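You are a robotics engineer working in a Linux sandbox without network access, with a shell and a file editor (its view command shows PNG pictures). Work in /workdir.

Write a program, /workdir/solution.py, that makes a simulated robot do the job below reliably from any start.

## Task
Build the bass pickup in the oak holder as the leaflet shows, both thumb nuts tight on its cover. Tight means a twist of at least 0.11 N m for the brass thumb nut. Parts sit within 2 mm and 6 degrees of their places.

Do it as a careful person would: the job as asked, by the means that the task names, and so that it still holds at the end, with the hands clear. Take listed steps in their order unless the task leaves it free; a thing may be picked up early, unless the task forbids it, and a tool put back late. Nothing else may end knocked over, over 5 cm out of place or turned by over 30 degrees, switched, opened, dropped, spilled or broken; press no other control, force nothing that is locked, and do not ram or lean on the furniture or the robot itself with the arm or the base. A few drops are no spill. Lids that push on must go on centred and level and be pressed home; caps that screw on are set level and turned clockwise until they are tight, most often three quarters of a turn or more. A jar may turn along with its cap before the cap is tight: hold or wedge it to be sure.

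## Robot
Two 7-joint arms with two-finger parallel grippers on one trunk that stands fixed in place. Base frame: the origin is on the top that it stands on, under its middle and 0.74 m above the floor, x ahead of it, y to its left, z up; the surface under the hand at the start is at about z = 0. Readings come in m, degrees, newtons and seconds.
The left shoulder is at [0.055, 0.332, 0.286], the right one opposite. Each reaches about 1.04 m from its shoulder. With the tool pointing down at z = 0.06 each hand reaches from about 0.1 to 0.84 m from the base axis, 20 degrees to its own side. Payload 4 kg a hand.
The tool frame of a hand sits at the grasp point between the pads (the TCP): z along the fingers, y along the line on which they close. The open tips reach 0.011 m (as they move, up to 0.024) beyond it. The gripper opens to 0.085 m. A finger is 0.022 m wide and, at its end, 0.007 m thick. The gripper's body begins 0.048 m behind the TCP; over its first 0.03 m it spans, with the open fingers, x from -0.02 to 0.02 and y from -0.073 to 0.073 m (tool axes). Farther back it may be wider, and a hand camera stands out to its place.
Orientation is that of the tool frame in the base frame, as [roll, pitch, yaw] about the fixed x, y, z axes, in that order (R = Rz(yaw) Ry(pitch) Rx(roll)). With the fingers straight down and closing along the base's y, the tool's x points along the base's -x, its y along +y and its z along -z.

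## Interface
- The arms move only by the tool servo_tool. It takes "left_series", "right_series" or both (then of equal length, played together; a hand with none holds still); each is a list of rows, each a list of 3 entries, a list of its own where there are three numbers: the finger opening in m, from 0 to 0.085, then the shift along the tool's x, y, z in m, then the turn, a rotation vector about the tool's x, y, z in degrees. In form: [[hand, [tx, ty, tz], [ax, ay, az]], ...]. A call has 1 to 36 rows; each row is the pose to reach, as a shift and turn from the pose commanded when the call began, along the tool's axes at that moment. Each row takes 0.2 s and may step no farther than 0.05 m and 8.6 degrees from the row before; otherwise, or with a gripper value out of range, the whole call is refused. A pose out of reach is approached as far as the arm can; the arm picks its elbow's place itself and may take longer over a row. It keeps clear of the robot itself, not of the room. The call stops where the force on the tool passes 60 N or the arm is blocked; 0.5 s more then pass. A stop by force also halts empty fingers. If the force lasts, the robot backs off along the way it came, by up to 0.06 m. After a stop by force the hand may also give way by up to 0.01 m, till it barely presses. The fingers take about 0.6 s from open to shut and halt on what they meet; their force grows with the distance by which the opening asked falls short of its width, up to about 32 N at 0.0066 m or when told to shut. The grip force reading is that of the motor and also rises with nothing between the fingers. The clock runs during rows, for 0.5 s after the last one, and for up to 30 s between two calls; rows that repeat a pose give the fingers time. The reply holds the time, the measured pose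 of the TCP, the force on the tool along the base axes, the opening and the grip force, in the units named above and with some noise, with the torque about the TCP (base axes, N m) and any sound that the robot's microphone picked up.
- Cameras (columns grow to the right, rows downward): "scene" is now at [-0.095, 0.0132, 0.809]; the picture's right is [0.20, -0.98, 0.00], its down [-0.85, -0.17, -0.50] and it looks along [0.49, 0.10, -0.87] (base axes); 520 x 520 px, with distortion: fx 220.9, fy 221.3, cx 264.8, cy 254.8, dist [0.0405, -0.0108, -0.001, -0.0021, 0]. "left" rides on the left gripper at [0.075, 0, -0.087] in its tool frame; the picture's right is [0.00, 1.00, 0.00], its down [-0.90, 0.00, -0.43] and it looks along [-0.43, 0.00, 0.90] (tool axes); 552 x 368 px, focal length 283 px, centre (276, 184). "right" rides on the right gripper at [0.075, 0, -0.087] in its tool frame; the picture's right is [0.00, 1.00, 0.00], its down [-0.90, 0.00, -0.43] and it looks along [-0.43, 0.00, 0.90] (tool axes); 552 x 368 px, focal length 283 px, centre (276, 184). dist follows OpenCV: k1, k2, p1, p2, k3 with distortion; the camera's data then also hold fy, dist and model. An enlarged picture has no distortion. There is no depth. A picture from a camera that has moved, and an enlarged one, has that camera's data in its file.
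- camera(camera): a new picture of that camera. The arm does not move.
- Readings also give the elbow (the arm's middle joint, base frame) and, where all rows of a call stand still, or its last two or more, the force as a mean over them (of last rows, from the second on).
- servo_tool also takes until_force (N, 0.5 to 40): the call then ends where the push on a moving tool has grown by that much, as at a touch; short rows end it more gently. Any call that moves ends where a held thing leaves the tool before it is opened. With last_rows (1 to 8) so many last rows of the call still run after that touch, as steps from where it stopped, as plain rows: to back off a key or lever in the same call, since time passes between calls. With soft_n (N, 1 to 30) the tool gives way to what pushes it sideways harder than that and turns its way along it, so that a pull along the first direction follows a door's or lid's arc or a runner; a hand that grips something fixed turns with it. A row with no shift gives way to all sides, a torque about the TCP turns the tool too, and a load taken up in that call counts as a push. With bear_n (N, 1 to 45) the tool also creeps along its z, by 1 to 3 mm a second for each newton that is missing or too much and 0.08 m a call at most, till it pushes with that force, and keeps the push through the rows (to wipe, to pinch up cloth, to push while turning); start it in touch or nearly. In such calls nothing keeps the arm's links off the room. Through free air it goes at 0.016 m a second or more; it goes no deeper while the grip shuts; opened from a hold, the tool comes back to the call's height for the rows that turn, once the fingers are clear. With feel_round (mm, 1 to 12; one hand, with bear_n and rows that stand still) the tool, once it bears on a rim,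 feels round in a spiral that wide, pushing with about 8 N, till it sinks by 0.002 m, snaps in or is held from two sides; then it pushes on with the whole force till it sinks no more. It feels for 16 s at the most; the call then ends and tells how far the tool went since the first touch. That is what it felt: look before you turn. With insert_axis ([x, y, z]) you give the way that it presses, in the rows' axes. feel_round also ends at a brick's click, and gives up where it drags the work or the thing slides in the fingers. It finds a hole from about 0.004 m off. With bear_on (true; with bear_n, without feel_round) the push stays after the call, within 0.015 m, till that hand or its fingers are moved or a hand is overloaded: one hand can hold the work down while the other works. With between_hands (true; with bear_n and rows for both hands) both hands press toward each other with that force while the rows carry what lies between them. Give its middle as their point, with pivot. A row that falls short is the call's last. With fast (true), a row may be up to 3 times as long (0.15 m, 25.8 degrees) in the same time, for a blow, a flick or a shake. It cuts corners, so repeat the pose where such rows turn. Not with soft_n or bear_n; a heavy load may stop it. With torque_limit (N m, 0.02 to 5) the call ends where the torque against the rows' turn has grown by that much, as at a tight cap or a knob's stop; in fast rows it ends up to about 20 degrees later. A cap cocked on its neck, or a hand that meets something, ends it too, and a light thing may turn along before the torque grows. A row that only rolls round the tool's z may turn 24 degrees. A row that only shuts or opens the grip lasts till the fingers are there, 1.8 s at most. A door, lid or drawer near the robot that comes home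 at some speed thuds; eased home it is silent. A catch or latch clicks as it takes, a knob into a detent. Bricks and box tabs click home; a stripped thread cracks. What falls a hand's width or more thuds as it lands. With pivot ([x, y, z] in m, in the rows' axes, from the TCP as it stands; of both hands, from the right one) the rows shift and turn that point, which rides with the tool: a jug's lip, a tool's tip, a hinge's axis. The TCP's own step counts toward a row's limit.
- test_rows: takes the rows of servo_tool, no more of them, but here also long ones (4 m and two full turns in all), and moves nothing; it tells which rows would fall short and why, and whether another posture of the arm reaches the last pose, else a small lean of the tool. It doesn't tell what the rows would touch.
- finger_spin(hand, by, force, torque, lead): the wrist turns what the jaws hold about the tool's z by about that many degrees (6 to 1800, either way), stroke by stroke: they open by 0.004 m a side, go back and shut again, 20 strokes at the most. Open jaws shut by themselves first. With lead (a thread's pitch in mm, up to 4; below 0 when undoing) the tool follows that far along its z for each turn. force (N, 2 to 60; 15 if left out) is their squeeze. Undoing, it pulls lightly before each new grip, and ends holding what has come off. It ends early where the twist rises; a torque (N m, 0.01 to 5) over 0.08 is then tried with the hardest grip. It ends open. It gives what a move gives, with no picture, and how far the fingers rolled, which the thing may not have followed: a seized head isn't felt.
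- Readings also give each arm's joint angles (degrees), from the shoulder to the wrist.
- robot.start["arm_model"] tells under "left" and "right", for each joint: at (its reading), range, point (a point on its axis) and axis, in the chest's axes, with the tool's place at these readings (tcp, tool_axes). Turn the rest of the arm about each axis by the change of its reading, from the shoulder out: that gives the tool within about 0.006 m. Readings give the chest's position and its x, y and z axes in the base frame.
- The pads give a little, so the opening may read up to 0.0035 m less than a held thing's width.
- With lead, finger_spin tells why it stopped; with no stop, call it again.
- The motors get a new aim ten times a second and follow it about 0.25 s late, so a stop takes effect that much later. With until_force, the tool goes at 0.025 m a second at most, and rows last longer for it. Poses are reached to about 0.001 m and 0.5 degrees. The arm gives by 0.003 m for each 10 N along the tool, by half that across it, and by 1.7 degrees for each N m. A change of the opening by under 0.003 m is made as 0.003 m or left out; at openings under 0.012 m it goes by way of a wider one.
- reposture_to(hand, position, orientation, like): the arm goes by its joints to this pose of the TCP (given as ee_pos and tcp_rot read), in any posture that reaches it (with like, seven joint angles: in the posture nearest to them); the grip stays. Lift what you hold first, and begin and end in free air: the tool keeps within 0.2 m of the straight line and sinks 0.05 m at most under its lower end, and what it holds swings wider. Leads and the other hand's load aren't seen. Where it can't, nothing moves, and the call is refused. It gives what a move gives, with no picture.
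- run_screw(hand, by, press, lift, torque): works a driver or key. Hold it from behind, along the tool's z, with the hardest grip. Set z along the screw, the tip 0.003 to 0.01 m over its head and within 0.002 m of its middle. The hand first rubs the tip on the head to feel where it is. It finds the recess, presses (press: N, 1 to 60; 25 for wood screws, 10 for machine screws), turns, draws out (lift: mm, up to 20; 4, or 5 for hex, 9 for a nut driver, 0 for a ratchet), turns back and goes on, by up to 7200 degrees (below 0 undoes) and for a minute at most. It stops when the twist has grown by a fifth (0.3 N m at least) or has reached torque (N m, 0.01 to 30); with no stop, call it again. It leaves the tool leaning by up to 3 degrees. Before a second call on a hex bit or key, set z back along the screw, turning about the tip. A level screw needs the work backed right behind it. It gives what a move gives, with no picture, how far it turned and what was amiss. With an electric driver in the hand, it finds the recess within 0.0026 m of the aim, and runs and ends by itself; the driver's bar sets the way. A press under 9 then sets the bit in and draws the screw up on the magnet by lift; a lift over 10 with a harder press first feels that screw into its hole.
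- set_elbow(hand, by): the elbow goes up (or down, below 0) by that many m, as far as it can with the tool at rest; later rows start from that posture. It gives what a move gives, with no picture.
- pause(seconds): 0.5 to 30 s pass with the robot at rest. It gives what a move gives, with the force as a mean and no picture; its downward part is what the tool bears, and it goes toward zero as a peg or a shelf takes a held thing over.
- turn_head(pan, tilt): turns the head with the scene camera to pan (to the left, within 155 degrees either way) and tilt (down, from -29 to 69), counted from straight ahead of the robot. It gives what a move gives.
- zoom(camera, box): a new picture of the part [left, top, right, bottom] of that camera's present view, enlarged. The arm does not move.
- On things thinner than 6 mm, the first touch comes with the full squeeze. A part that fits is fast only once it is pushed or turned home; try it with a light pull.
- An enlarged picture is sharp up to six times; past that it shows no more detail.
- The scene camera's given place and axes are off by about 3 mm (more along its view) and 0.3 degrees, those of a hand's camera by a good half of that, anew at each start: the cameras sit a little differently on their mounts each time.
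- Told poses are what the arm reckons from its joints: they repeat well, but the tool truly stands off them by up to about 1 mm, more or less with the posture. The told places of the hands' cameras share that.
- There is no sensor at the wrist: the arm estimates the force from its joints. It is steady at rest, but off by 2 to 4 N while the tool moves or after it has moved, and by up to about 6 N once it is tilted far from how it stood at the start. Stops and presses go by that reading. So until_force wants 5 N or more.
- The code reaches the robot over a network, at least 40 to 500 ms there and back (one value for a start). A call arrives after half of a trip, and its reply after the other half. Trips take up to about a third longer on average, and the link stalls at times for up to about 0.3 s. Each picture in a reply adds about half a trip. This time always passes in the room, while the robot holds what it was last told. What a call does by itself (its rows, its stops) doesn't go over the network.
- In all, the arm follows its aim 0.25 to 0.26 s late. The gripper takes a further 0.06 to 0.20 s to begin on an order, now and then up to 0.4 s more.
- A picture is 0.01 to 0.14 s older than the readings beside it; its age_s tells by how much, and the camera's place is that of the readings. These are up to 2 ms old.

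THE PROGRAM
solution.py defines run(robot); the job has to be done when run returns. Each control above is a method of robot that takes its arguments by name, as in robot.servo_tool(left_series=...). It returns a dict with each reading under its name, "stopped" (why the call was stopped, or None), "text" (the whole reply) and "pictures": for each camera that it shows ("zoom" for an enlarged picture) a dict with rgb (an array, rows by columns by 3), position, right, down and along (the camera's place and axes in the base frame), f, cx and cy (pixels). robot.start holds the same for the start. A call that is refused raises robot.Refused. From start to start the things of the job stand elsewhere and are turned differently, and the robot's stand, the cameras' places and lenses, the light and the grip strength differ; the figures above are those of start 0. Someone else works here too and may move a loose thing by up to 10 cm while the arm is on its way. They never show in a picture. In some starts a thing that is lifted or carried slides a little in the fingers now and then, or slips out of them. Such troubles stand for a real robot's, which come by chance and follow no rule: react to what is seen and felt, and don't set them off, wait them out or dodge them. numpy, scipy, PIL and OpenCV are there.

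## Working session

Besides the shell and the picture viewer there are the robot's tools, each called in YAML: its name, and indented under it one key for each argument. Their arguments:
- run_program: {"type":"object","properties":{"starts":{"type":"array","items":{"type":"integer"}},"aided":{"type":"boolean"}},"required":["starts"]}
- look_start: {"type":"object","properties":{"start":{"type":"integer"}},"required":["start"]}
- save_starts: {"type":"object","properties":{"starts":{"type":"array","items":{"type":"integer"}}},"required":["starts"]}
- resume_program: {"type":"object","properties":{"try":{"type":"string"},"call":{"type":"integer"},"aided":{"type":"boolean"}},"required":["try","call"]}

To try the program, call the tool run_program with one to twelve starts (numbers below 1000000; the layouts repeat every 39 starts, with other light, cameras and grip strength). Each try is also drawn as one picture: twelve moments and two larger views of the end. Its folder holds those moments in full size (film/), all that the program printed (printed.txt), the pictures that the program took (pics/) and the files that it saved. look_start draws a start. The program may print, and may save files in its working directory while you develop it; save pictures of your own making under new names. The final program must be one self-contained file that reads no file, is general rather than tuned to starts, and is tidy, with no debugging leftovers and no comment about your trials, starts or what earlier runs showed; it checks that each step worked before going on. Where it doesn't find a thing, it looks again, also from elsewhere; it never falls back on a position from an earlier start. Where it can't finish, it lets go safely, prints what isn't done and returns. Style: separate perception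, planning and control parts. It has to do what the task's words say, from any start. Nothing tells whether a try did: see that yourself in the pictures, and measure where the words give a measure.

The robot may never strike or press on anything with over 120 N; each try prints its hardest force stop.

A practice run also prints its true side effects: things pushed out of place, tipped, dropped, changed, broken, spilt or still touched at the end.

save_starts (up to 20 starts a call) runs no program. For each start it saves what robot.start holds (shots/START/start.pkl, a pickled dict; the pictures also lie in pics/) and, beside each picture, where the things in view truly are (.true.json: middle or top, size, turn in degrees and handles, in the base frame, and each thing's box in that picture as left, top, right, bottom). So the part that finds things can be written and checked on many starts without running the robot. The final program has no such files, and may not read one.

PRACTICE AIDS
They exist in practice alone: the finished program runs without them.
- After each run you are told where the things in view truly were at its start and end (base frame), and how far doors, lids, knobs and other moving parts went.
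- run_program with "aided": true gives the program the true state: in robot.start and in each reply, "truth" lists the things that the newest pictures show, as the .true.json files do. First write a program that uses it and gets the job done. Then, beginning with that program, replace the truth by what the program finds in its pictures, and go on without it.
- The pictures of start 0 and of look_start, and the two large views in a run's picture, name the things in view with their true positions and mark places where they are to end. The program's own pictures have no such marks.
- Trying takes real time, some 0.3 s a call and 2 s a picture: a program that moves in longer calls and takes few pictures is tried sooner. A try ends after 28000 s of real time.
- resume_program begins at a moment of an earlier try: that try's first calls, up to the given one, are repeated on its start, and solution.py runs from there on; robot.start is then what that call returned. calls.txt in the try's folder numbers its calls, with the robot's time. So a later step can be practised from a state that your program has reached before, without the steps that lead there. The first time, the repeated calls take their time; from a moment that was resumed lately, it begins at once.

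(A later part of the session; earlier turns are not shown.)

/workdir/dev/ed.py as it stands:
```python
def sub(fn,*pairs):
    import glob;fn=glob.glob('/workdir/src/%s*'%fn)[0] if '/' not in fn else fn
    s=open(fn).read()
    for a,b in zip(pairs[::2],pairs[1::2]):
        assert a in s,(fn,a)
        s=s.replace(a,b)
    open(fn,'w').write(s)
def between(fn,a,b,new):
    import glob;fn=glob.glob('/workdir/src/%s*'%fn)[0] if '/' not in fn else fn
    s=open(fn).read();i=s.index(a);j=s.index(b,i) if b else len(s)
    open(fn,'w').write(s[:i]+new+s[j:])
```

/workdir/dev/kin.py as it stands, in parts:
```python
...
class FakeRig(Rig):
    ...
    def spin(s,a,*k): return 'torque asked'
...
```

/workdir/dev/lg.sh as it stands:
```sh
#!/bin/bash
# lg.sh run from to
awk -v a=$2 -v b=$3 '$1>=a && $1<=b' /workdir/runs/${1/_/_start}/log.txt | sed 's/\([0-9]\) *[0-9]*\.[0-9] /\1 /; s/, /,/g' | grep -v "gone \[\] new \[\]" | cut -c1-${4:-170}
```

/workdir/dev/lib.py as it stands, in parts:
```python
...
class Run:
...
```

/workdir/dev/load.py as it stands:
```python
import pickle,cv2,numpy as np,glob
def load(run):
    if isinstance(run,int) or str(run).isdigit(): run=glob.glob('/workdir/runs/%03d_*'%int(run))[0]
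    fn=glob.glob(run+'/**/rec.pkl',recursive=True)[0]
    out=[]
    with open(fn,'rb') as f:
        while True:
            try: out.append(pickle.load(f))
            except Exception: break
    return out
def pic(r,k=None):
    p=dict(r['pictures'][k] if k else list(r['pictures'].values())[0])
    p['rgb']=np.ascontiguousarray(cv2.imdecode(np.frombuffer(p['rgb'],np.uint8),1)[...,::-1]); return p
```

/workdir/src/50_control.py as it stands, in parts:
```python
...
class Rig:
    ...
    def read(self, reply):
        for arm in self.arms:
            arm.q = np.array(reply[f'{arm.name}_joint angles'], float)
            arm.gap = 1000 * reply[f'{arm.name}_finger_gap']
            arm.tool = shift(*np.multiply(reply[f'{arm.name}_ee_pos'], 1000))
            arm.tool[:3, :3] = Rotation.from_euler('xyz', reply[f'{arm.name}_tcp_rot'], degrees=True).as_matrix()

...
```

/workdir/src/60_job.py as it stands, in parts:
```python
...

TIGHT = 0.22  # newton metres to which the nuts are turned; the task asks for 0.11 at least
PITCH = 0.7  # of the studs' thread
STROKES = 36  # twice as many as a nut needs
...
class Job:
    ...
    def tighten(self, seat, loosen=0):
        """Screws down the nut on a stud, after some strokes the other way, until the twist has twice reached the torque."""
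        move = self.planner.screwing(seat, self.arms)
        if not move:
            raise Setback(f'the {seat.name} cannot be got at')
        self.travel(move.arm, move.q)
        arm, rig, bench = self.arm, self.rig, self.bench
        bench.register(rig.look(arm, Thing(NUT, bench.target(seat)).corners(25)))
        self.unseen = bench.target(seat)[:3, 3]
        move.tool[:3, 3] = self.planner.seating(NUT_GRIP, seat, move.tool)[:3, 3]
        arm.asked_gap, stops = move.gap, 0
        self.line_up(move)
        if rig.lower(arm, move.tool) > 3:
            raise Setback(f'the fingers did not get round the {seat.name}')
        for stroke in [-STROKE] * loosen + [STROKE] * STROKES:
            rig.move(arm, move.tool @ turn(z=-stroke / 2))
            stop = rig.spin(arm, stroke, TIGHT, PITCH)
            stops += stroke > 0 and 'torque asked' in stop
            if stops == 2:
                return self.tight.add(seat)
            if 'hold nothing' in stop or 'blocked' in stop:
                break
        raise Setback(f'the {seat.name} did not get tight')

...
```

View /workdir/pics/s0.png

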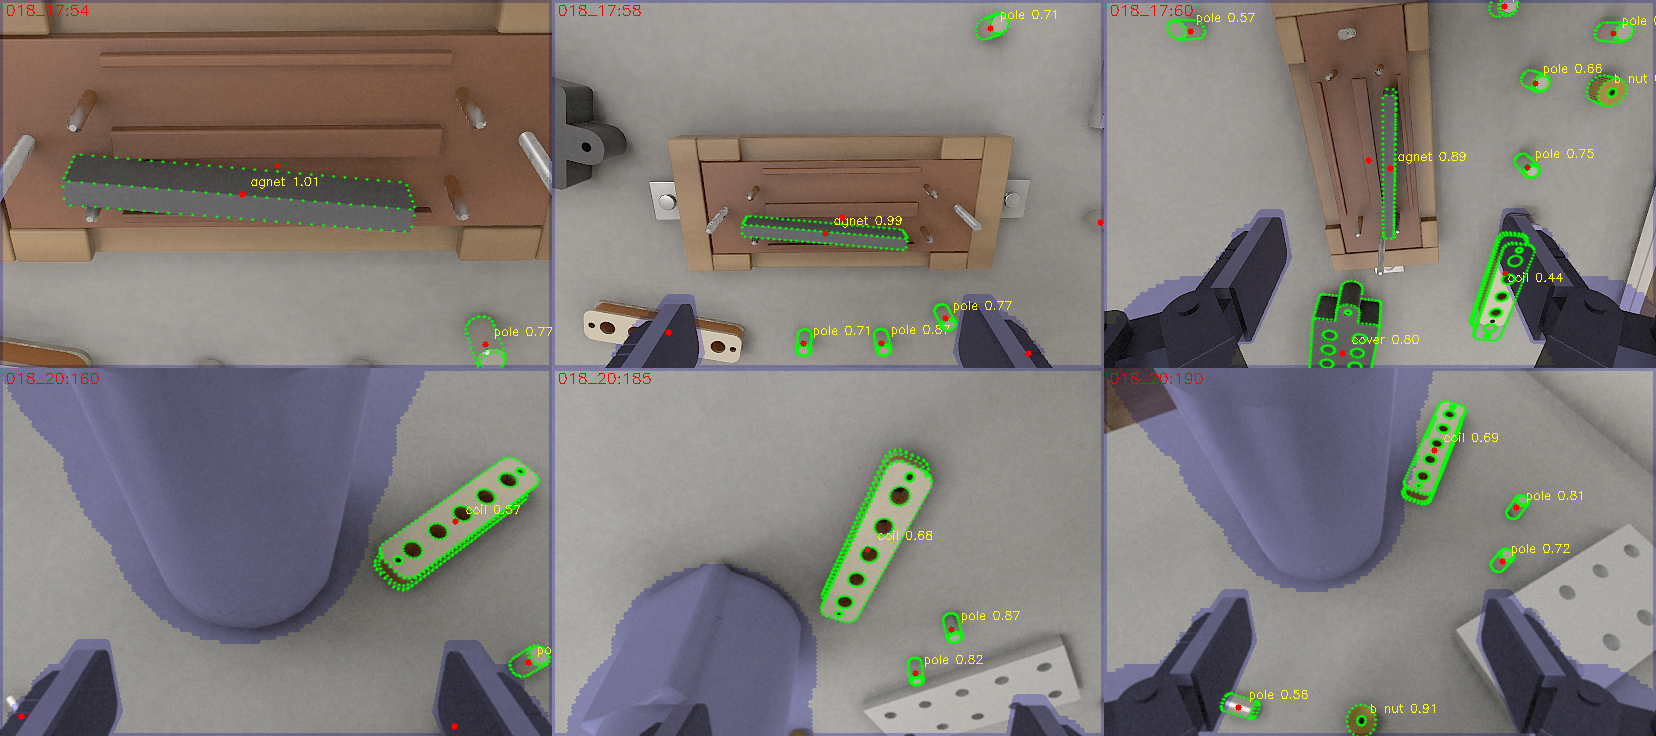

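```bash
cd /workdir; cat dev/kin.py | head -120; cat dev/evalfind.py
```

```text
# kinematic dry run of the job on true layouts
exec(open('/workdir/dev/lib.py').read())
import multiprocessing as mp,os
LAY=pickle.load(open('/workdir/dev/layouts.pkl','rb'));ST=Run('017_8').calls[0][2];V=int(os.environ.get('V',0))
class FakeView:
    usable=np.ones((2,2),'u1')
    def beside(s,x): return s.usable
class FakeRig(Rig):
    def __init__(s):
        A=arms(ST);s.arms=[A['right'],A['left']];s.travel=0
        for a in s.arms: s.put(a,REST)
    def put(s,a,q): a.q=np.array(q,float);a.tool=a.aim=a.kinematics.forward(a.q)
    def hop(s,a,q): s.travel+=abs(q-a.q).max()/20;s.put(a,q)
    def move(s,a,goal,stride=15,wait=0,**o):
        q=a.q[None];start=a.aim
        for sh in np.linspace(0,1,6)[1:]: q,ok=a.kinematics.converge(q,between_poses(start,goal,sh))
        s.put(a,q[0]);a.gap=a.asked_gap or s.width;return False
    def spin(s,a,*k): return 'torque asked'
    def look(s,a,p): return FakeView()
Bench.observe=lambda s,v:None;Bench.register=lambda s,v,b=(),reach=3:True;Bench.remeasure=lambda s,v,seat:None
Bench.inspect=lambda s,v,seat:(Thing(seat.shape,s.target(seat)),s.inside is seat)
measure_held=lambda v,t,h:h
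class FakeJob(Job):
    def pick(s,thing,move):
        s.rig.width=thing.breadth;s.note('pick',thing.shape.name,thing.middle.round(),move.arm.name,'tilt %.0f c%.1f'%(np.degrees(np.arccos(-move.tool[2,2])),move.cost));return Job.pick(s,thing,move)
    def drag(s,thing,move):
        s.note('drag',thing.shape.name,thing.middle.round(),move.stroke.round(),move.arm.name,'tilt %.0f c%.1f'%(np.degrees(np.arccos(-move.tool[2,2])),move.cost));s.drags=getattr(s,'drags',[])+[(thing.shape.name,thing.middle[:2].round().tolist())];s.rig.width=0;Job.drag(s,thing,move)
    def look_at(s,*a): return FakeView()
    def insert(s,seat,move):
        r=Job.insert(s,seat,move);s.bench.inside=seat if r else None;return r
    def set_down(s): Job.set_down(s);s.downs.append((s.bench.loose[-1].shape.name[-4:],s.last));s.note('  down',s.bench.loose[-1].middle.round())
    def note(s,*a):
        if a[0]=='pick': s.last=a[2][:2].astype(int).tolist()
        if V: print(*a)
    def attempt(s,seat):
        try: Job.attempt(s,seat)
        except Setback as e: s.note('!!',e);s.sb.append(str(e));raise
def lying(c,yaw): return shift(c[0],c[1])@turn(z=yaw)@attitudes(POLE)[1]
def one(k):
    global Rig,ATTEMPTS
    random.seed(k);h,P=LAY[k%39];Rig0=Rig;Rig=lambda r:FakeRig();J=FakeJob(None);Rig=Rig0;J.downs=[];J.sb=[];ATTEMPTS=14
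    B=J.bench=J.planner.bench=Bench(Thing(HOLDER,shift(*h)@turn(z=90)));B.doubt*=0;B.inside=None
    B.loose=[Thing(SH[n],lying(c,y) if t>45 else shift(c[0],c[1],max(0,round(c[2]-SH[n].height/2-.5)))@turn(z=y)) for n,c,y,t in P] if k<39 else []
    rng=np.random.default_rng(k)
    for shape,n in KIT.items():
        while sum(t.shape is shape for t in B.loose)<n:
            c=rng.choice(B.cells[B.within(B.cells)&(norm(B.cells-[*h,0])<(200 if k<39 else 370))&(B.cells[:,0]>20)])+rng.uniform(-10,10,3);y=rng.uniform(0,360)
            t=Thing(shape,lying(c,y) if shape is POLE and k>=39 and rng.random()<.2 else shift(*c[:2])@turn(z=y))
            if distances(t.outline(),solids_of(B.things)+B.fixtures+[cylinder(55,s*332,(0,300),55) for s in SIDES]+B.leaflet.solids).min()>6 and distances(np.vstack([o.outline() for o in B.things]),t.solids).min()>6: B.loose.append(t)
    t0=time.process_time();fails=[]
    for seat in B.seats[1:]:
        for _ in range(ATTEMPTS):
            try: J.attempt(seat)
            except Setback: pass
            if J.done(seat): break
        else:
            t=J.arm.held.moved(J.arm.tool) if J.arm.held else max((t for t in B.loose if t.shape is seat.shape),key=B.troubles);J.arm.held=None
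            fails.append((seat.name,t.middle.round().astype(int).tolist(),round(heading(t.pose)%180),round(t.lean),J.sb[-1][-22:] if J.sb else ''));seat.pose=seat.host.pose@seat.place;J.tight.add(seat);J.unseen=None
            if t in B.loose: B.loose.remove(t)
    print(k,int(h[1]),'cpu %.0f move %.0f sb %d downs %d'%(time.process_time()-t0,J.rig.travel,len(J.sb),len(J.downs)),getattr(J,'drags',''),J.downs[:int(os.environ.get('D',0))] or '','FAIL %s'%fails if fails else '',flush=True)
if __name__=='__main__':
    ks=sum((list(range(*map(int,a.split(':')))) if ':' in a else [int(a)] for a in sys.argv[1:]),[])
    mp.Pool(2).map(one,ks,1) if len(ks)>1 else one(ks[0])
exec(open('/workdir/dev/lib.py').read())
import multiprocessing as mp, collections
cv2.setNumThreads(1)
TN={'pickup base plate':'base plate','bar magnet':'magnet','wound coil':'coil','steel pole':'pole','pickup cover':'cover','brass thumb nut':'thumb nut'}
def cases(R,every=1):
    last=None;out=[]
    for n,(c,kw,r) in R.calls.items():
        if c!='zoom' or n<13 or 'truth' not in r: continue
        h=kw['camera'];p=r['pictures']['zoom']
        if h!='scene' and R.reading(n)[h+'_finger_gap']<.08: continue
        key=np.r_[np.array(p['position'])*1000,np.array(p['along'])*200]
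        if h!='scene' and any(norm(key-k)<6 for k,_ in out[-12:]): continue
        out.append((key,n))
    return [n for _,n in out][::every]
def one(rn):
    R=Run(rn);res=[]
    allt=[(n,TN[t['name']],np.array(t['centre'])*1000) for n,(c,kw,r) in R.calls.items() if c=='zoom' for t in r.get('truth',[]) if t['name'] in TN]
    for n in cases(R,EVERY):
        v=R.view(n);B=R.bench(max(n,R.states[0][0]+1));old=B.loose
        B.loose=[t for t in old if not t.shape.round and not v.shows(t.corners(3)).all()];kept=list(B.loose)
        ok=v.usable&v.beside(B.leaflet.solids+HEAD_POST[:3]);t0=time.process_time()
        if R.calls[n][1]['camera']=='scene':
            B.frame=settle(v,Thing(HOLDER,B.frame),6,1).pose if v.shows(Thing(HOLDER,B.frame).corners()).mean()>.4 else B.frame
        else: B.register(v) if v.shows(Thing(HOLDER,B.frame).corners()).mean()>.4 else 0
        B.observe(v);dt=time.process_time()-t0;seen=[t for t in B.loose if t not in kept]
        tr=[(TN[t['name']],np.array(t['centre'])*1000,t) for t in R.calls[n][2]['truth'] if t['name'] in TN]
        for name,c,t in tr:
            if norm((c-B.frame[:3,3])[:2]/[22,75])<1 and t['tilt']==0 and c[2]>15: continue
            T=Thing(SH[name],shift(*c)@turn(z=t['yaw'])@shift(z=-SH[name].height/2))
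            if not (sample(ok,v.project(T.corners(1))[None])>0).all() or any(k.shape.name==name and norm(k.middle-c)<15 for k in kept): continue
            m=min((s for s in seen if s.shape.name==name),key=lambda s:norm(s.middle-c),default=None)
            hit=m is not None and norm(m.middle-c)<(14 if R.calls[n][1]['camera']=='scene' else 5)
            if hit and SH[name].round and (m.pose[2,2]>.7)!=(t['tilt']<45 or t['tilt']>135): hit=False
            res.append((rn,n,name,'hit' if hit else 'miss',v.scale(c),m.support if hit else 0,c,R.calls[n][1]['camera']=='scene',t['tilt'],norm((m.middle-c)[:2]) if hit else 0))
        for s in seen:
            if not any(nm==s.shape.name and norm(c-s.middle)<15 for k,nm,c in allt): res.append((rn,n,s.shape.name,'false',v.scale(s.middle),s.support,s.middle,R.calls[n][1]['camera']=='scene',0,0))
        res.append((rn,n,'view','time',dt,0,0,0,0,0))
    return res
EVERY=int(sys.argv[1]);RUNS=sys.argv[2:] or ['014_1','014_3','014_4','015_0','015_1','015_3','015_4','015_5','015_7']
if __name__=='__main__':
    res=sum(mp.Pool(2).map(one,RUNS,1),[]);pickle.dump(res,open('/tmp/res.pkl','wb'))
    T=[r[4] for r in res if r[3]=='time'];print('views',len(T),'cpu %.2f max %.2f'%(np.mean(T),max(T)))
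    for name in TN.values():
        o=name.ljust(10)
        for lab,f in (('scene',lambda r:r[7]),('far',lambda r:not r[7] and r[4]<2),('near',lambda r:not r[7] and r[4]>=2)):
            x=[r for r in res if r[2]==name and f(r)];h=[r[5] for r in x if r[3]=='hit'];fp=[r[5] for r in x if r[3]=='false']
            o+=' | %s %d/%d s%.2f/%.2f fp%d(%.2f)'%(lab,len(h),len(h)+sum(r[3]=='miss' for r in x),np.percentile(h or [0],10),np.median(h or [0]),len(fp),max(fp or [0]))
        print(o)
```

```bash
cd /workdir; export OMP_NUM_THREADS=1 OPENBLAS_NUM_THREADS=1; time timeout 570 python3 dev/kin.py 0:39 2>&1 | cut -c1-230 | tail -45
```

```text
19 127 cpu 27 move 111 sb 14 downs 0   FAIL [('near pole 5', [265, 234, 5], 87, 90, ' pole cannot be got at')]
21 77 cpu 15 move 122 sb 0 downs 1   
22 77 cpu 14 move 123 sb 0 downs 0   
23 277 cpu 15 move 128 sb 0 downs 0   
24 77 cpu 19 move 125 sb 14 downs 0 [('pole', [263.0, 226.0])]  FAIL [('near pole 5', [336, 451, 10], 106, 0, ' pole cannot be got at')]
25 77 cpu 19 move 136 sb 0 downs 2   
26 277 cpu 14 move 134 sb 0 downs 0   
28 77 cpu 13 move 111 sb 0 downs 0   
27 577 cpu 17 move 113 sb 0 downs 2   
29 277 cpu 16 move 149 sb 0 downs 1   
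30 77 cpu 16 move 119 sb 0 downs 0   
31 77 cpu 12 move 113 sb 0 downs 0   
32 177 cpu 17 move 103 sb 0 downs 0 [('coil', [356.0, 510.0])]  
33 277 cpu 20 move 131 sb 0 downs 2   
34 77 cpu 16 move 151 sb 0 downs 0   
35 177 cpu 15 move 151 sb 0 downs 0   
36 77 cpu 15 move 115 sb 0 downs 0   
37 177 cpu 13 move 138 sb 0 downs 0   
38 177 cpu 17 move 127 sb 0 downs 1   
multiprocessing.pool.RemoteTraceback: 
"""
Traceback (most recent call last):
  File "/workdir/dev/kin.py", line 57, in one
    t=J.arm.held.moved(J.arm.tool) if J.arm.held else max((t for t in B.loose if t.shape is seat.shape),key=B.troubles);J.arm.held=None
                                                      ~~~^^^^^^^^^^^^^^^^^^^^^^^^^^^^^^^^^^^^^^^^^^^^^^^^^^^^^^^^^^^^^^
ValueError: max() iterable argument is empty
"""

The above exception was the direct cause of the following exception:

Traceback (most recent call last):
  File "/workdir/dev/kin.py", line 63, in <module>
    mp.Pool(2).map(one,ks,1) if len(ks)>1 else one(ks[0])
    ~~~~~~~~~~~~~~^^^^^^^^^^
ValueError: max() iterable argument is empty
real	6m21.513s
user	11m11.667s
sys	1m18.128s
```

```bash
cd /workdir; export OMP_NUM_THREADS=1 OPENBLAS_NUM_THREADS=1; nohup python3 dev/kin.py 0:21 > /tmp/kin0.txt 2>&1 &
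cd /workdir; dev/lg.sh 018_10 440 500 170 | grep -E "attempt|insert|spin" | head -20; python3 dev/resume.py 018_10 470 "left thumb nut" 14
```

```text
 453 insert cover True
 456 attempt == cover open
 458 attempt == cover done
 482 insert right thumb nut True
 483 spin False [333.   13.2  75.7]
 485 spin False [334.1  13.3  73.8]
 487 spin True [333.4  13.2  73.3]
 489 spin False [333.1  13.3  76.4]
 491 spin False [333.3  13.9  75.9]
 493 spin False [332.8  14.6  75.5]
 495 spin False [333.1  13.7  75.5]
 497 spin True [333.   13.3  73.6]
 498 attempt == right thumb nut open
2238 solution.py
state at 464 right thumb nut
```

resume_program:
  try: "018_start10"
  call: 464
  aided: true

```text
start 10: the program ran to its end; ended at 1831 s after 157 calls; force stops 0; side effects: none; picture: runs/019_start10/film.png
truly, at the start (base frame, m): pickup base plate middle [0.215, -0.141, 0.019], turned -83.0 degrees; bar magnet middle [0.315, -0.111, 0.003], turned 66.0 degrees; wound coil middle [0.389, 0.167, 0.007], turned 88.0 degrees; bar magnet middle [0.392, -0.084, 0.003], turned -122.0 degrees; wound coil middle [0.225, 0.066, 0.007], turned 95.0 degrees; steel pole middle [0.157, 0.174, 0.01], turned 7.0 degrees; steel pole middle [0.265, 0.179, 0.01], turned 83.0 degrees; steel pole middle [0.189, 0.311, 0.01], turned 133.0 degrees; steel pole middle [0.514, 0.339, 0.01], turned -77.0 degrees; steel pole middle [0.173, 0.13, 0.01], turned 23.0 degrees; steel pole middle [0.407, 0.349, 0.01], turned 169.0 degrees; steel pole middle [0.474, 0.366, 0.01], turned 95.0 degrees; steel pole middle [0.434, 0.029, 0.01], turned -16.0 degrees; steel pole middle [0.408, 0.247, 0.01], turned -62.0 degrees; pickup cover middle [0.466, 0.131, 0.012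], turned -86.0 degrees; brass thumb nut middle [0.27, 0.101, 0.006], turned 109.0 degrees
truly, at the end (base frame, m): pickup base plate middle [0.334, 0.077, 0.035], turned -90.0 degrees; bar magnet middle [0.346, 0.077, 0.024], turned 89.0 degrees; wound coil middle [0.346, 0.077, 0.035], turned 89.0 degrees; bar magnet middle [0.322, 0.078, 0.024], turned -90.0 degrees; wound coil middle [0.322, 0.077, 0.035], turned 89.0 degrees; steel pole middle [0.322, 0.077, 0.037], turned 34.0 degrees; steel pole middle [0.346, 0.059, 0.037], turned 78.0 degrees; steel pole middle [0.322, 0.113, 0.037], turned -124.0 degrees; steel pole middle [0.322, 0.095, 0.037], turned 177.0 degrees; steel pole middle [0.322, 0.041, 0.037], turned -96.0 degrees; steel pole middle [0.322, 0.059, 0.037], turned 79.0 degrees; steel pole middle [0.346, 0.095, 0.037], turned 146.0 degrees; steel pole middle [0.346, 0.113, 0.037], turned 56.0 degrees; steel pole middle [0.346, 0.041, 0.037], turned 33.0 degrees; steel pole middle [0.346, 0.077, 0.037], turned -99.0 degrees; pickup cover middle [0.334, 0.076, 0.033], turned -91.0 degrees
undone [] ['3 the thumb nut has gone from its place']
real time 561 cpu 6
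```

```bash
cd /workdir; dev/lg.sh 019_10 0 200 190 | grep -vE "register|held|lower" | head -100; cat /tmp/kin0.txt | cut -c1-200
```

```text
   2 fetching [thumb nut@[270.1,100.4,6.0] h-1 up1.00 s0.63,Move(right [270.1,100.4,28.3] tilt0 yaw179 gap32 c0.7)]
   3 observe gone ['thumb nut@[270.1,100.4,6.0] h-1 up1.00 s0.63'] new []
   3 !! SETBACK right thumb nut the thumb nut has gone from its place
   3 fetching [thumb nut@[424.7,291.5,6.0] h0 up1.00 s0.73,Move(left [424.7,291.5,28.3] tilt0 yaw15 gap32 c2.8)]
   8 fetching [thumb nut@[423.8,290.8,6.0] h0 up1.00 s0.66,Move(left [423.8,290.8,28.3] tilt0 yaw15 gap32 c1.4)]
  14 remeasure base plate off=[-0.1,-0.3,-0.0,0.0,-0.0,0.0]
  14 bring [right thumb nut] -> Move(left [333.9,11.3,74.3] tilt-1 yaw-90 gap20 c0.3)
  17 remeasure base plate off=[-0.1,-0.3,-0.0,0.0,-0.0,0.1]
  19 insert right thumb nut True
  22 screwing Move(left [333.8,11.7,74.2] tilt-0 yaw-50 gap26 c13.0)[ 49.  31.  -0. 109.   0.  40.   1.]
  28 spin  [333.7  12.5  74.4] [ 32.  37. -25. 109.  24.  39.  49.]
  30 spin  [333.5  12.9  74.9] [ 30.  37. -28. 110.  27.  40.  46.]
  32 spin  [334.1  12.6  73.6] [ 30.  37. -29. 109.  27.  40.  46.]
  34 spin  [333.9  12.7  74. ] [ 29.  37. -29. 109.  27.  40.  45.]
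  36 spin  [334.   12.6  74.5] [ 29.  38. -29. 109.  28.  41.  45.]
  38 spin  [334.   12.5  74.6] [ 29.  37. -30. 109.  28.  40.  45.]
  40 spin  [334.3  12.6  74.7] [ 28.  38. -30. 109.  28.  40.  45.]
  42 spin  [334.5  12.6  74.4] [ 29.  38. -30. 109.  28.  41.  45.]
  44 spin  [334.3  12.9  74.3] [ 28.  38. -30. 109.  28.  40.  45.]
  46 spin  [333.4  12.1  74.2] [ 28.  38. -30. 109.  28.  40.  44.]
  48 spin  [333.8  13.   74.2] [ 28.  38. -30. 109.  28.  41.  44.]
  50 spin  [334.2  13.   74.5] [ 28.  38. -30. 109.  28.  41.  44.]
  52 spin  [334.2  12.9  74.5] [ 28.  38. -31. 109.  28.  40.  44.]
  54 spin  [334.4  12.5  74.3] [ 29.  38. -30. 109.  29.  41.  44.]
  56 spin  [334.3  13.   74.4] [ 28.  38. -31. 109.  29.  40.  44.]
  58 spin  [334.6  13.   74.1] [ 28.  38. -31. 109.  28.  41.  45.]
  60 spin  [333.7  12.4  75.3] [ 28.  38. -30. 109.  28.  41.  44.]
  62 spin  [332.5  12.4  75. ] [ 28.  38. -30. 110.  28.  40.  43.]
  64 spin  [333.8  13.   76. ] [ 28.  37. -30. 109.  29.  41.  44.]
  66 spin  [333.2  13.5  75.7] [ 28.  37. -30. 110.  28.  40.  43.]
  68 spin the twist at the wrist rose to the torque asked for [333.9  12.5  74.1] [ 53.  34.   5. 110.  -4.  37. -52.]
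  70 spin the twist at the wrist rose to the torque asked for [333.3  12.6  74.8] [ 53.  33.   5. 110.  -4.  37. -52.]
  70 attempt == right thumb nut open
  73 inspect True [0.1,0.1,0.3,-0.2,0.0,0.0] s0.56
  73 remeasure right thumb nut off=[0.1,0.3,0.0,-0.0,0.0,0.0]
  73 attempt == right thumb nut done
  75 look_at [[274.1,97.4,8.0]] -> view
  75 observe gone [] new ['thumb nut@[202.1,167.7,6.0] h0 up1.00 s0.63']
  75 fetching [thumb nut@[202.1,167.7,6.0] h0 up1.00 s0.63,Move(right [202.1,167.7,28.3] tilt0 yaw15 gap32 c2.0)]
  80 fetching [thumb nut@[202.8,168.1,6.0] h0 up1.00 s0.67,Move(right [202.8,168.1,28.3] tilt0 yaw15 gap32 c0.7)]
  86 remeasure base plate off=[-0.2,-0.2,-0.0,0.0,0.0,-0.1]
  86 bring [left thumb nut] -> Move(right [334.4,139.2,73.8] tilt-2 yaw-90 gap20 c0.5)
  89 remeasure base plate off=[-0.3,-0.2,-0.0,-0.0,0.0,-0.1]
  91 insert left thumb nut True
  94 screwing Move(right [334.3,139.9,74.5] tilt0 yaw70 gap26 c12.1)[ 52.  45. -14.  82.  12.  55.   1.]
 100 spin  [334.1 140.5  74.3] [ 62.  45.   4.  84.  -4.  51. -57.]
 102 spin  [334.7 141.   74.5] [ 62.  45.   4.  83.  -4.  51. -57.]
 104 spin  [334.9 141.1  74.7] [ 62.  46.   4.  83.  -4.  52. -57.]
 106 spin  [334.5 140.4  73.6] [ 62.  45.   4.  84.  -4.  51. -57.]
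 108 spin  [334.5 141.1  74.4] [ 62.  45.   4.  84.  -4.  51. -57.]
 110 spin  [334.  140.6  74.5] [ 62.  46.   4.  83.  -4.  52. -57.]
 112 spin  [334.2 141.   74. ] [ 62.  45.   4.  84.  -4.  51. -56.]
 114 spin  [334.3 141.3  74.5] [ 62.  46.   4.  83.  -4.  51. -57.]
 116 spin  [334.2 141.   73.9] [ 62.  46.   4.  83.  -4.  51. -57.]
 118 spin  [333.8 140.8  74.4] [ 62.  45.   4.  84.  -4.  51. -57.]
 120 spin  [334.8 141.5  74.2] [ 62.  46.   4.  83.  -4.  52. -57.]
 122 spin  [334.7 140.5  74.5] [ 62.  45.   4.  84.  -4.  51. -57.]
 124 spin  [334.7 140.5  74.2] [ 62.  46.   4.  83.  -4.  51. -57.]
 126 spin  [334.4 140.4  74. ] [ 62.  45.   4.  84.  -4.  51. -56.]
 128 spin  [334.  141.4  74.8] [ 62.  45.   4.  83.  -4.  51. -57.]
 130 spin the twist at the wrist rose to the torque asked for [334.4 141.1  73.9] [ 63.  45.   6.  84.  -6.  51. -63.]
 132 spin  [334.7 141.2  74.1] [ 62.  46.   5.  83.  -4.  52. -59.]
 134 spin  [334.8 140.6  74.4] [ 63.  46.   6.  83.  -5.  52. -61.]
 136 spin  [334.6 140.5  74.4] [ 63.  45.   6.  84.  -6.  51. -62.]
 138 spin  [334.2 140.3  73.7] [ 63.  45.   6.  84.  -6.  51. -63.]
 140 spin  [334.2 140.7  74.8] [ 62.  45.   4.  84.  -4.  51. -56.]
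 142 spin  [335.  140.7  74.1] [ 62.  46.   4.  83.  -4.  52. -56.]
 144 spin  [333.7 140.5  73.9] [ 63.  45.   5.  84.  -5.  51. -60.]
 146 spin  [333.8 140.2  73.9] [ 63.  45.   5.  84.  -5.  51. -60.]
 148 spin  [333.8 139.7  74. ] [ 62.  45.   4.  84.  -4.  51. -56.]
 150 spin the twist at the wrist rose to the torque asked for [334.4 140.8  74. ] [ 52.  46. -14.  83.  12.  52.  -2.]
 150 attempt == left thumb nut open
 153 inspect False [0.1,0.0,-0.6,-0.2,0.1,0.0] s0.00
 155 inspect True [0.1,0.1,-0.3,-0.2,0.1,0.0] s0.58
 155 remeasure left thumb nut off=[0.1,0.0,-0.0,-0.0,0.0,0.0]
 155 attempt == left thumb nut done
1 77 cpu 17 move 157 sb 0 downs 1   
0 77 cpu 18 move 167 sb 0 downs 1   
2 77 cpu 17 move 123 sb 0 downs 1   
3 177 cpu 19 move 128 sb 0 downs 0   
5 77 cpu 20 move 125 sb 0 downs 2   
4 477 cpu 29 move 115 sb 0 downs 2   
6 177 cpu 22 move 142 sb 0 downs 1   
7 277 cpu 25 move 162 sb 0 downs 3   
8 477 cpu 20 move 108 sb 0 downs 0   
9 77 cpu 19 move 115 sb 0 downs 0   
10 77 cpu 19 move 107 sb 0 downs 0   
11 277 cpu 22 move 147 sb 0 downs 1   
12 277 cpu 25 move 143 sb 0 downs 2   
13 77 cpu 21 move 138 sb 0 downs 1   
14 77 cpu 18 move 115 sb 0 downs 0   
15 77 cpu 17 move 133 sb 0 downs 1   
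16 77 cpu 20 move 119 sb 0 downs 1   
17 -23 cpu 15 move 129 sb 0 downs 2   
18 177 cpu 26 move 153 sb 0 downs 3 [('pole', [275.0, 369.0])]  
19 127 cpu 27 move 111 sb 14 downs 0   FAIL [('near pole 5', [265, 234, 5], 87, 90, ' pole cannot be got at')]
multiprocessing.pool.RemoteTraceback: 
"""
Traceback (most recent call last):
  File "/workdir/dev/kin.py", line 57, in one
    t=J.arm.held.moved(J.arm.tool) if J.arm.held else max((t for t in B.loose if t.shape is seat.shape),key=B.troubles);J.arm.held=None
                                                      ~~~^^^^^^^^^^^^^^^^^^^^^^^^^^^^^^^^^^^^^^^^^^^^^^^^^^^^^^^^^^^^^^
ValueError: max() iterable argument is empty
"""

The above exception was the direct cause of the following exception:

Traceback (most recent call last):
  File "/workdir/dev/kin.py", line 63, in <module>
    mp.Pool(2).map(one,ks,1) if len(ks)>1 else one(ks[0])
    ~~~~~~~~~~~~~~^^^^^^^^^^
ValueError: max() iterable argument is empty
```

View /workdir/runs/019_start10/film.png

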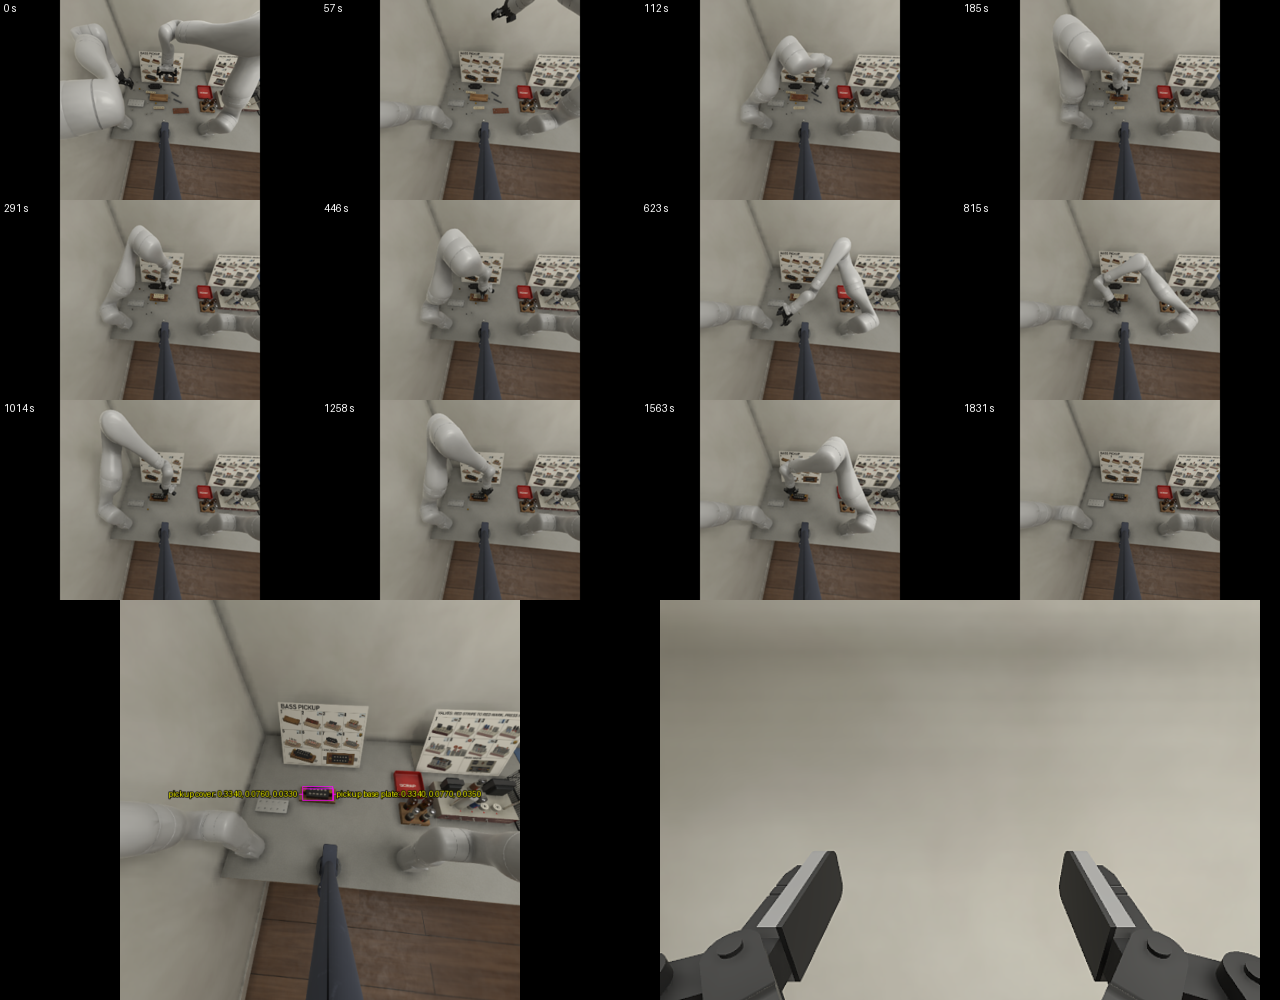

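```bash
cd /workdir; python3 - <<'E'
exec(open('/workdir/dev/lib.py').read())
R=Run('019_10')
for n in list(range(56,72,2))+list(range(126,152,2)):
    c,kw,r=R.calls[n]
    if c!='finger_spin': print(n,c);continue
    h=kw['hand'];t=r['text']
    print(n,round(r['time']-R.calls[n-1][2]['time'],1),r[h+'_ft_torque'],r[h+'_finger_gap'],r['stopped'], '|', t[:0], [l for l in t.split('\n') if 'roll' in l or 'spin' in l or 'sound' in l][:2])
print(R.calls[130][2]['text'])
print([ (t['name'],t['centre'],t['yaw']) for t in R.calls[155][2]['truth'] if 'nut' in t['name']])
E
cat dev/spins.py
```

```text
56 8.2 [0.12, 0.09, -0.06] 0.0225 None |  ['fingers rolled: 140.0']
58 8.4 [0.33, 0.09, -0.06] 0.0225 None |  ['fingers rolled: 140.0']
60 10.3 [-0.11, 0.04, -0.07] 0.0227 None |  ['fingers rolled: 140.0']
62 25.2 [-0.03, -0.09, 0.12] 0.0235 None |  ['fingers rolled: 140.0']
64 9.1 [0.34, 0.05, 0.18] 0.0225 None |  ['fingers rolled: 140.0']
66 16.2 [0.32, -0.02, 0.07] 0.0225 None |  ['fingers rolled: 140.0']
68 11.5 [0.15, 0.05, 0.08] 0.0235 the twist at the wrist rose to the torque asked for |  ['fingers rolled: 11.0']
70 11.6 [0.34, 0.19, -0.03] 0.0235 the twist at the wrist rose to the torque asked for |  ['fingers rolled: 11.0']
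126 8.3 [0.08, 0.15, 0.06] 0.0225 None |  ['fingers rolled: 140.0']
128 8.5 [0.0, 0.1, -0.01] 0.0235 None |  ['fingers rolled: 140.0']
130 18.1 [-0.07, 0.23, -0.09] 0.0225 the twist at the wrist rose to the torque asked for |  ['fingers rolled: 127.0']
132 16.5 [-0.01, 0.23, -0.06] 0.0235 None |  ['fingers rolled: 140.0']
134 17.6 [0.04, 0.16, 0.04] 0.0235 None |  ['fingers rolled: 140.0']
136 17.9 [-0.06, 0.07, 0.01] 0.0235 None |  ['fingers rolled: 140.0']
138 16.7 [-0.22, 0.02, -0.05] 0.0235 None |  ['fingers rolled: 140.0']
140 16.9 [-0.21, -0.09, -0.13] 0.024 None |  ['fingers rolled: 140.0']
142 17.9 [-0.24, 0.04, -0.03] 0.024 None |  ['fingers rolled: 140.0']
144 16.9 [-0.15, 0.2, 0.02] 0.024 None |  ['fingers rolled: 140.0']
146 17.2 [-0.26, 0.12, -0.02] 0.024 None |  ['fingers rolled: 140.0']
148 10.0 [0.01, -0.02, -0.07] 0.0245 None |  ['fingers rolled: 140.0']
150 17.5 [-0.32, -0.02, -0.05] 0.0235 the twist at the wrist rose to the torque asked for |  ['fingers rolled: 128.0']
time: 1600.1
left_ee_pos: [0.4213, 0.3284, 1.0101]
left_tcp_rot: [-0.6, -71.9, -179.7]
left_force: [0.9, 1.1, -1.4]
left_mean force: [0.88, 1.05, -1.36]
left_ft_torque: [-0.04, -0.25, -0.01]
left_finger_gap: 0.0853
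left_gripper_force: 0.0
left_joint angles: [0.4, -20.0, 0.3, 62.2, -0.2, 29.7, 0.5]
left_elbow: [-0.084, 0.3357, 0.681]
right_ee_pos: [0.3344, 0.1411, 0.0739]
right_tcp_rot: [-179.8, 0.2, -7.9]
right_force: [1.6, 0.3, 0.6]
right_mean force: [1.5, 0.14, 0.49]
right_ft_torque: [-0.07, 0.23, -0.09]
right_finger_gap: 0.0225
right_gripper_force: 0.1
right_joint angles: [62.9, 45.4, 5.9, 83.6, -5.8, 51.2, -63.1]
right_elbow: [0.2011, -0.0649, 0.581]
chest position: [0.0002, 0.0001, 0.2859]
chest axes: [[1.0, 0.0, 0.0], [0.0, 1.0, 0.0], [0.0, 0.0, 1.0]]
head pan, tilt: [4.5, 61.7]
fingers rolled: 127.0
strokes: 3
stopped: the twist at the wrist rose to the torque asked for
[]
from lib import *
import sys,re,glob
for d in sorted(sum([glob.glob('runs/%s_start*'%a) for a in sys.argv[1:]],[])):
    try: R=Run(d)
    except Exception as e: continue
    last=None
    for n,(nm,kw,r) in R.calls.items():
        if nm=='finger_spin' and isinstance(r,dict) and 'text' in r:
            h=kw['hand'];p=R.reading(n-1)
            if d.endswith('29') and '018' in d and 463<n<509: continue
            print(d[5:].replace('start',''),n,h[0],kw['by'],np.round(p[h+'_joint angles']).astype(int),np.round(r[h+'_joint angles']).astype(int),'dElb',np.round(1000*(np.array(r[h+'_elbow'])-p[h+'_elbow'])).astype(int),re.findall(r'rolled: (\S+)',r['text']),re.findall(r'strokes: (\S+)',r['text']),(r['stopped'] or '')[4:12])
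```

```bash
cd /workdir; python3 - <<'E'
exec(open('/workdir/dev/lib.py').read())
import re,glob
R=Run('019_10')
print(' '.join('%d:%s/%s/%.0f'%(n,r.get('strokes'),r.get('fingers rolled'),r['time']-R.calls[n-1][2]['time']) for n,(c,kw,r) in R.calls.items() if c=='finger_spin'))
print([k for k in R.calls[130][2].keys()])
for d in sorted(glob.glob('runs/018_start*')):
    R=Run(d);f=[(r[h+'_gripper_force'],r[h+'_finger_gap']) for n,(c,kw,r) in R.calls.items() if c=='servo_tool' for h in ('left','right') if 0.005<r[h+'_finger_gap']<0.06]
    print(d[-7:],np.percentile([a for a,b in f],[80,95]).round(1),[(r.get('fingers rolled'),r.get('strokes'),(r['stopped'] or '')[-14:]) for n,(c,kw,r) in R.calls.items() if c=='finger_spin'][:8])
E
```

```text
28:2/140.0/8 30:2/140.0/8 32:2/140.0/9 34:2/140.0/9 36:2/140.0/9 38:2/140.0/8 40:2/140.0/8 42:2/140.0/8 44:2/140.0/8 46:2/140.0/8 48:2/140.0/8 50:2/140.0/9 52:2/140.0/9 54:2/140.0/8 56:2/140.0/8 58:2/140.0/8 60:2/140.0/10 62:4/140.0/25 64:2/140.0/9 66:3/140.0/16 68:2/11.0/12 70:2/11.0/12 100:2/140.0/8 102:2/140.0/8 104:2/140.0/8 106:2/140.0/8 108:2/140.0/8 110:2/140.0/8 112:2/140.0/8 114:2/140.0/8 116:2/140.0/8 118:2/140.0/8 120:2/140.0/8 122:2/140.0/8 124:2/140.0/8 126:2/140.0/8 128:2/140.0/8 130:3/127.0/18 132:3/140.0/16 134:3/140.0/18 136:3/140.0/18 138:3/140.0/17 140:3/140.0/17 142:4/140.0/18 144:3/140.0/17 146:3/140.0/17 148:2/140.0/10 150:3/128.0/18
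['stopped', 'text', 'time', 'left_ee_pos', 'left_tcp_rot', 'left_force', 'left_mean force', 'left_ft_torque', 'left_finger_gap', 'left_gripper_force', 'left_joint angles', 'left_elbow', 'right_ee_pos', 'right_tcp_rot', 'right_force', 'right_mean force', 'right_ft_torque', 'right_finger_gap', 'right_gripper_force', 'right_joint angles', 'right_elbow', 'chest position', 'chest axes', 'head pan, tilt', 'fingers rolled', 'strokes', 'truth', 'pictures']
_start0 [31.9 32.1] []
start10 [24.  24.2] [(890.0, 6, ''), (890.0, 6, ''), (537.0, 8, 'rque asked for'), (599.0, 8, ''), (711.0, 6, ''), (710.0, 5, ''), (890.0, 6, ''), (602.0, 7, 'rque asked for')]
start12 [37.9 38.1] []
start17 [21.  21.3] []
start18 [36.9 37.1] []
start19 [24.9 25.2] []
_start2 [29.9 30.2] []
start20 [37.  37.1] []
start24 [36.9 37.2] [(960.0, 6, ''), (880.0, 6, ''), (452.0, 5, 'rque asked for'), (336.0, 4, 'rque asked for'), (940.0, 6, ''), (930.0, 6, ''), (290.0, 4, 'rque asked for'), (18.0, 2, 'rque asked for')]
start29 [30.8 31.1] [(890.0, 6, ''), (890.0, 6, ''), (425.0, 5, 'rque asked for'), (21.0, 2, 'rque asked for'), (272.0, 2, 'e measured one'), (0.0, 0, 'd hold nothing'), (0.0, 0, 'd hold nothing'), (0.0, 0, 'd hold nothing')]
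start32 [26.  26.2] [(1000.0, 6, ''), (880.0, 6, ''), (595.0, 6, 'rque asked for'), (416.0, 7, 'rque asked for'), (970.0, 6, ''), (970.0, 6, ''), (216.0, 3, 'rque asked for'), (109.0, 3, 'rque asked for')]
_start6 [30.9 31.2] [(950.0, 6, ''), (880.0, 6, ''), (540.0, 8, 'rque asked for'), (253.0, 5, 'rque asked for'), (880.0, 6, ''), (880.0, 6, ''), (364.0, 5, 'about 0.16 N m'), (21.0, 2, 'rque asked for')]
```

```bash
cd /workdir; python3 - <<'E'
exec(open('/workdir/dev/lib.py').read())
import re,glob,collections
C=collections.Counter()
for d in sorted(glob.glob('runs/01*_start*')):
    try: R=Run(d)
    except Exception: continue
    for n,(c,kw,r) in R.calls.items():
        if c=='finger_spin' and r.get('stopped'): C[(r['stopped'][:260],kw.get('torque'))]+=1
for k,v in C.items(): print(v,k)
E
```

```text
1 ('the grip shut on nothing', 0.15)
7 ('the jaws are shut, and hold nothing', 0.15)
2 ('the twist at the wrist rose to the torque asked for', 0.15)
1 ('it turns too hard, or the strokes slip, at about 0.19 N m', 0.22)
37 ('the twist at the wrist rose to the torque asked for', 0.22)
1 ('it turns too hard, or the strokes slip, at about 0.18 N m', 0.22)
1 ('the arm was blocked (upper arm on something outside); the commanded pose is now the measured one', 0.22)
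11 ('the jaws are shut, and hold nothing', 0.22)
1 ('it has come off its thread and is still held', 0.22)
3 ('the grip shut on nothing', 0.22)
1 ('it turns too hard, or the strokes slip, at about 0.16 N m', 0.22)
```

```bash
cd /workdir; export OMP_NUM_THREADS=1 OPENBLAS_NUM_THREADS=1
python3 - <<'E'
exec(open('/workdir/dev/ed.py').read())
sub('60','''TIGHT = 0.22  # newton metres to which the nuts are turned; the task asks for 0.11 at least
''','''TIGHT = 0.15  # newton metres from which a nut counts as tight; the task asks for 0.11 at least
FIRM = 0.22  # newton metres for the last stroke on a nut; a weak grip slides before that
''','''until the twist has twice reached the torque."""''','''until it is tight in two strokes running."""''',
'''            stop = rig.spin(arm, stroke, TIGHT, PITCH)
            stops += stroke > 0 and 'torque asked' in stop
            if stops == 2:
                return self.tight.add(seat)
            if 'hold nothing' in stop or 'blocked' in stop:
                break
''','''            stop = rig.spin(arm, stroke, TIGHT if stops < 2 else FIRM, PITCH)
            if stops == 2:
                return self.tight.add(seat)
            if 'nothing' in stop or 'blocked' in stop:
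                break
            stops = stops + 1 if stroke > 0 and 'torque asked' in stop else 0
''')
E
(V=1 python3 dev/kin.py 20 2>&1 | cut -c1-150 | head -50) & (V=1 python3 dev/kin.py 19 2>&1 | tail -8 | cut -c1-200); wait; python3 - <<'E'
import pickle,numpy as np
L=pickle.load(open('/workdir/dev/layouts.pkl','rb'))
print(L[19][0],[(n,np.round(c).tolist(),round(y),t) for n,c,y,t in L[19][1] if np.hypot(c[0]-265,c[1]-234)<90])
E
```

```text
!! the pole cannot be got at
!! the pole cannot be got at
!! the pole cannot be got at
!! the pole cannot be got at
pick cover [289. -93.  12.] left tilt 0 c2.6
pick thumb nut [332.  -2.   6.] left tilt 0 c0.6
pick thumb nut [313. 282.   6.] right tilt 0 c0.9
19 127 cpu 27 move 111 sb 14 downs 0   FAIL [('near pole 5', [265, 234, 5], 87, 90, ' pole cannot be got at')]
pick base plate [112. -82.  19.] left tilt 0 c6.9
pick magnet [384.  59.   3.] left tilt 0 c3.9
pick magnet [185. 225.   3.] right tilt 0 c7.4
pick coil [443. 513.   7.] left tilt 0 c6.9
drag coil [ 47. 442.   7.] [66. 24.  0.] left tilt 48 c9.6
pick coil [113. 466.   7.] left tilt 42 c22.1
  down [404. -53.   7.]
pick coil [404. -53.   7.] left tilt 0 c6.2
pick pole [342. 277.  10.] left tilt 0 c4.8
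pick pole [391. 298.  10.] left tilt 0 c3.3
pick pole [427. 302.  10.] left tilt 0 c3.8
pick pole [269.  58.  10.] left tilt 0 c3.9
pick pole [312.  39.   9.] left tilt 0 c4.3
pick pole [427. 354.  10.] left tilt 0 c4.0
pick pole [340. 377.  10.] left tilt 0 c6.1
pick pole [219. 129.  10.] left tilt 10 c9.3
pick pole [332. 524.  10.] left tilt 10 c8.9
pick pole [217. 331.   9.] right tilt 0 c7.7
pick cover [274. -51.  12.] left tilt 0 c4.7
pick thumb nut [359. 334.   6.] left tilt 0 c4.4
pick thumb nut [423. 119.   6.] right tilt 0 c7.8
!! the left thumb nut cannot be got at
!! the left thumb nut cannot be got at
!! the left thumb nut cannot be got at
!! the left thumb nut cannot be got at
!! the left thumb nut cannot be got at
!! the left thumb nut cannot be got at
!! the left thumb nut cannot be got at
!! the left thumb nut cannot be got at
!! the left thumb nut cannot be got at
!! the left thumb nut cannot be got at
!! the left thumb nut cannot be got at
!! the left thumb nut cannot be got at
!! the left thumb nut cannot be got at
Traceback (most recent call last):
  File "/workdir/dev/kin.py", line 63, in <module>
    mp.Pool(2).map(one,ks,1) if len(ks)>1 else one(ks[0])
                                               ~~~^^^^^^^
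  File "/workdir/dev/kin.py", line 57, in one
    t=J.arm.held.moved(J.arm.tool) if J.arm.held else max((t for t in B.loose if t.shape is seat.shape),key=B.troubles);J.arm.held=None
                                                      ~~~^^^^^^^^^^^^^^^^^^^^^^^^^^^^^^^^^^^^^^^^^^^^^^^^^^^^^^^^^^^^^^
ValueError: max() iterable argument is empty
[284 127] [('pole', [265.0, 234.0, 6.0], 87, 102)]
```

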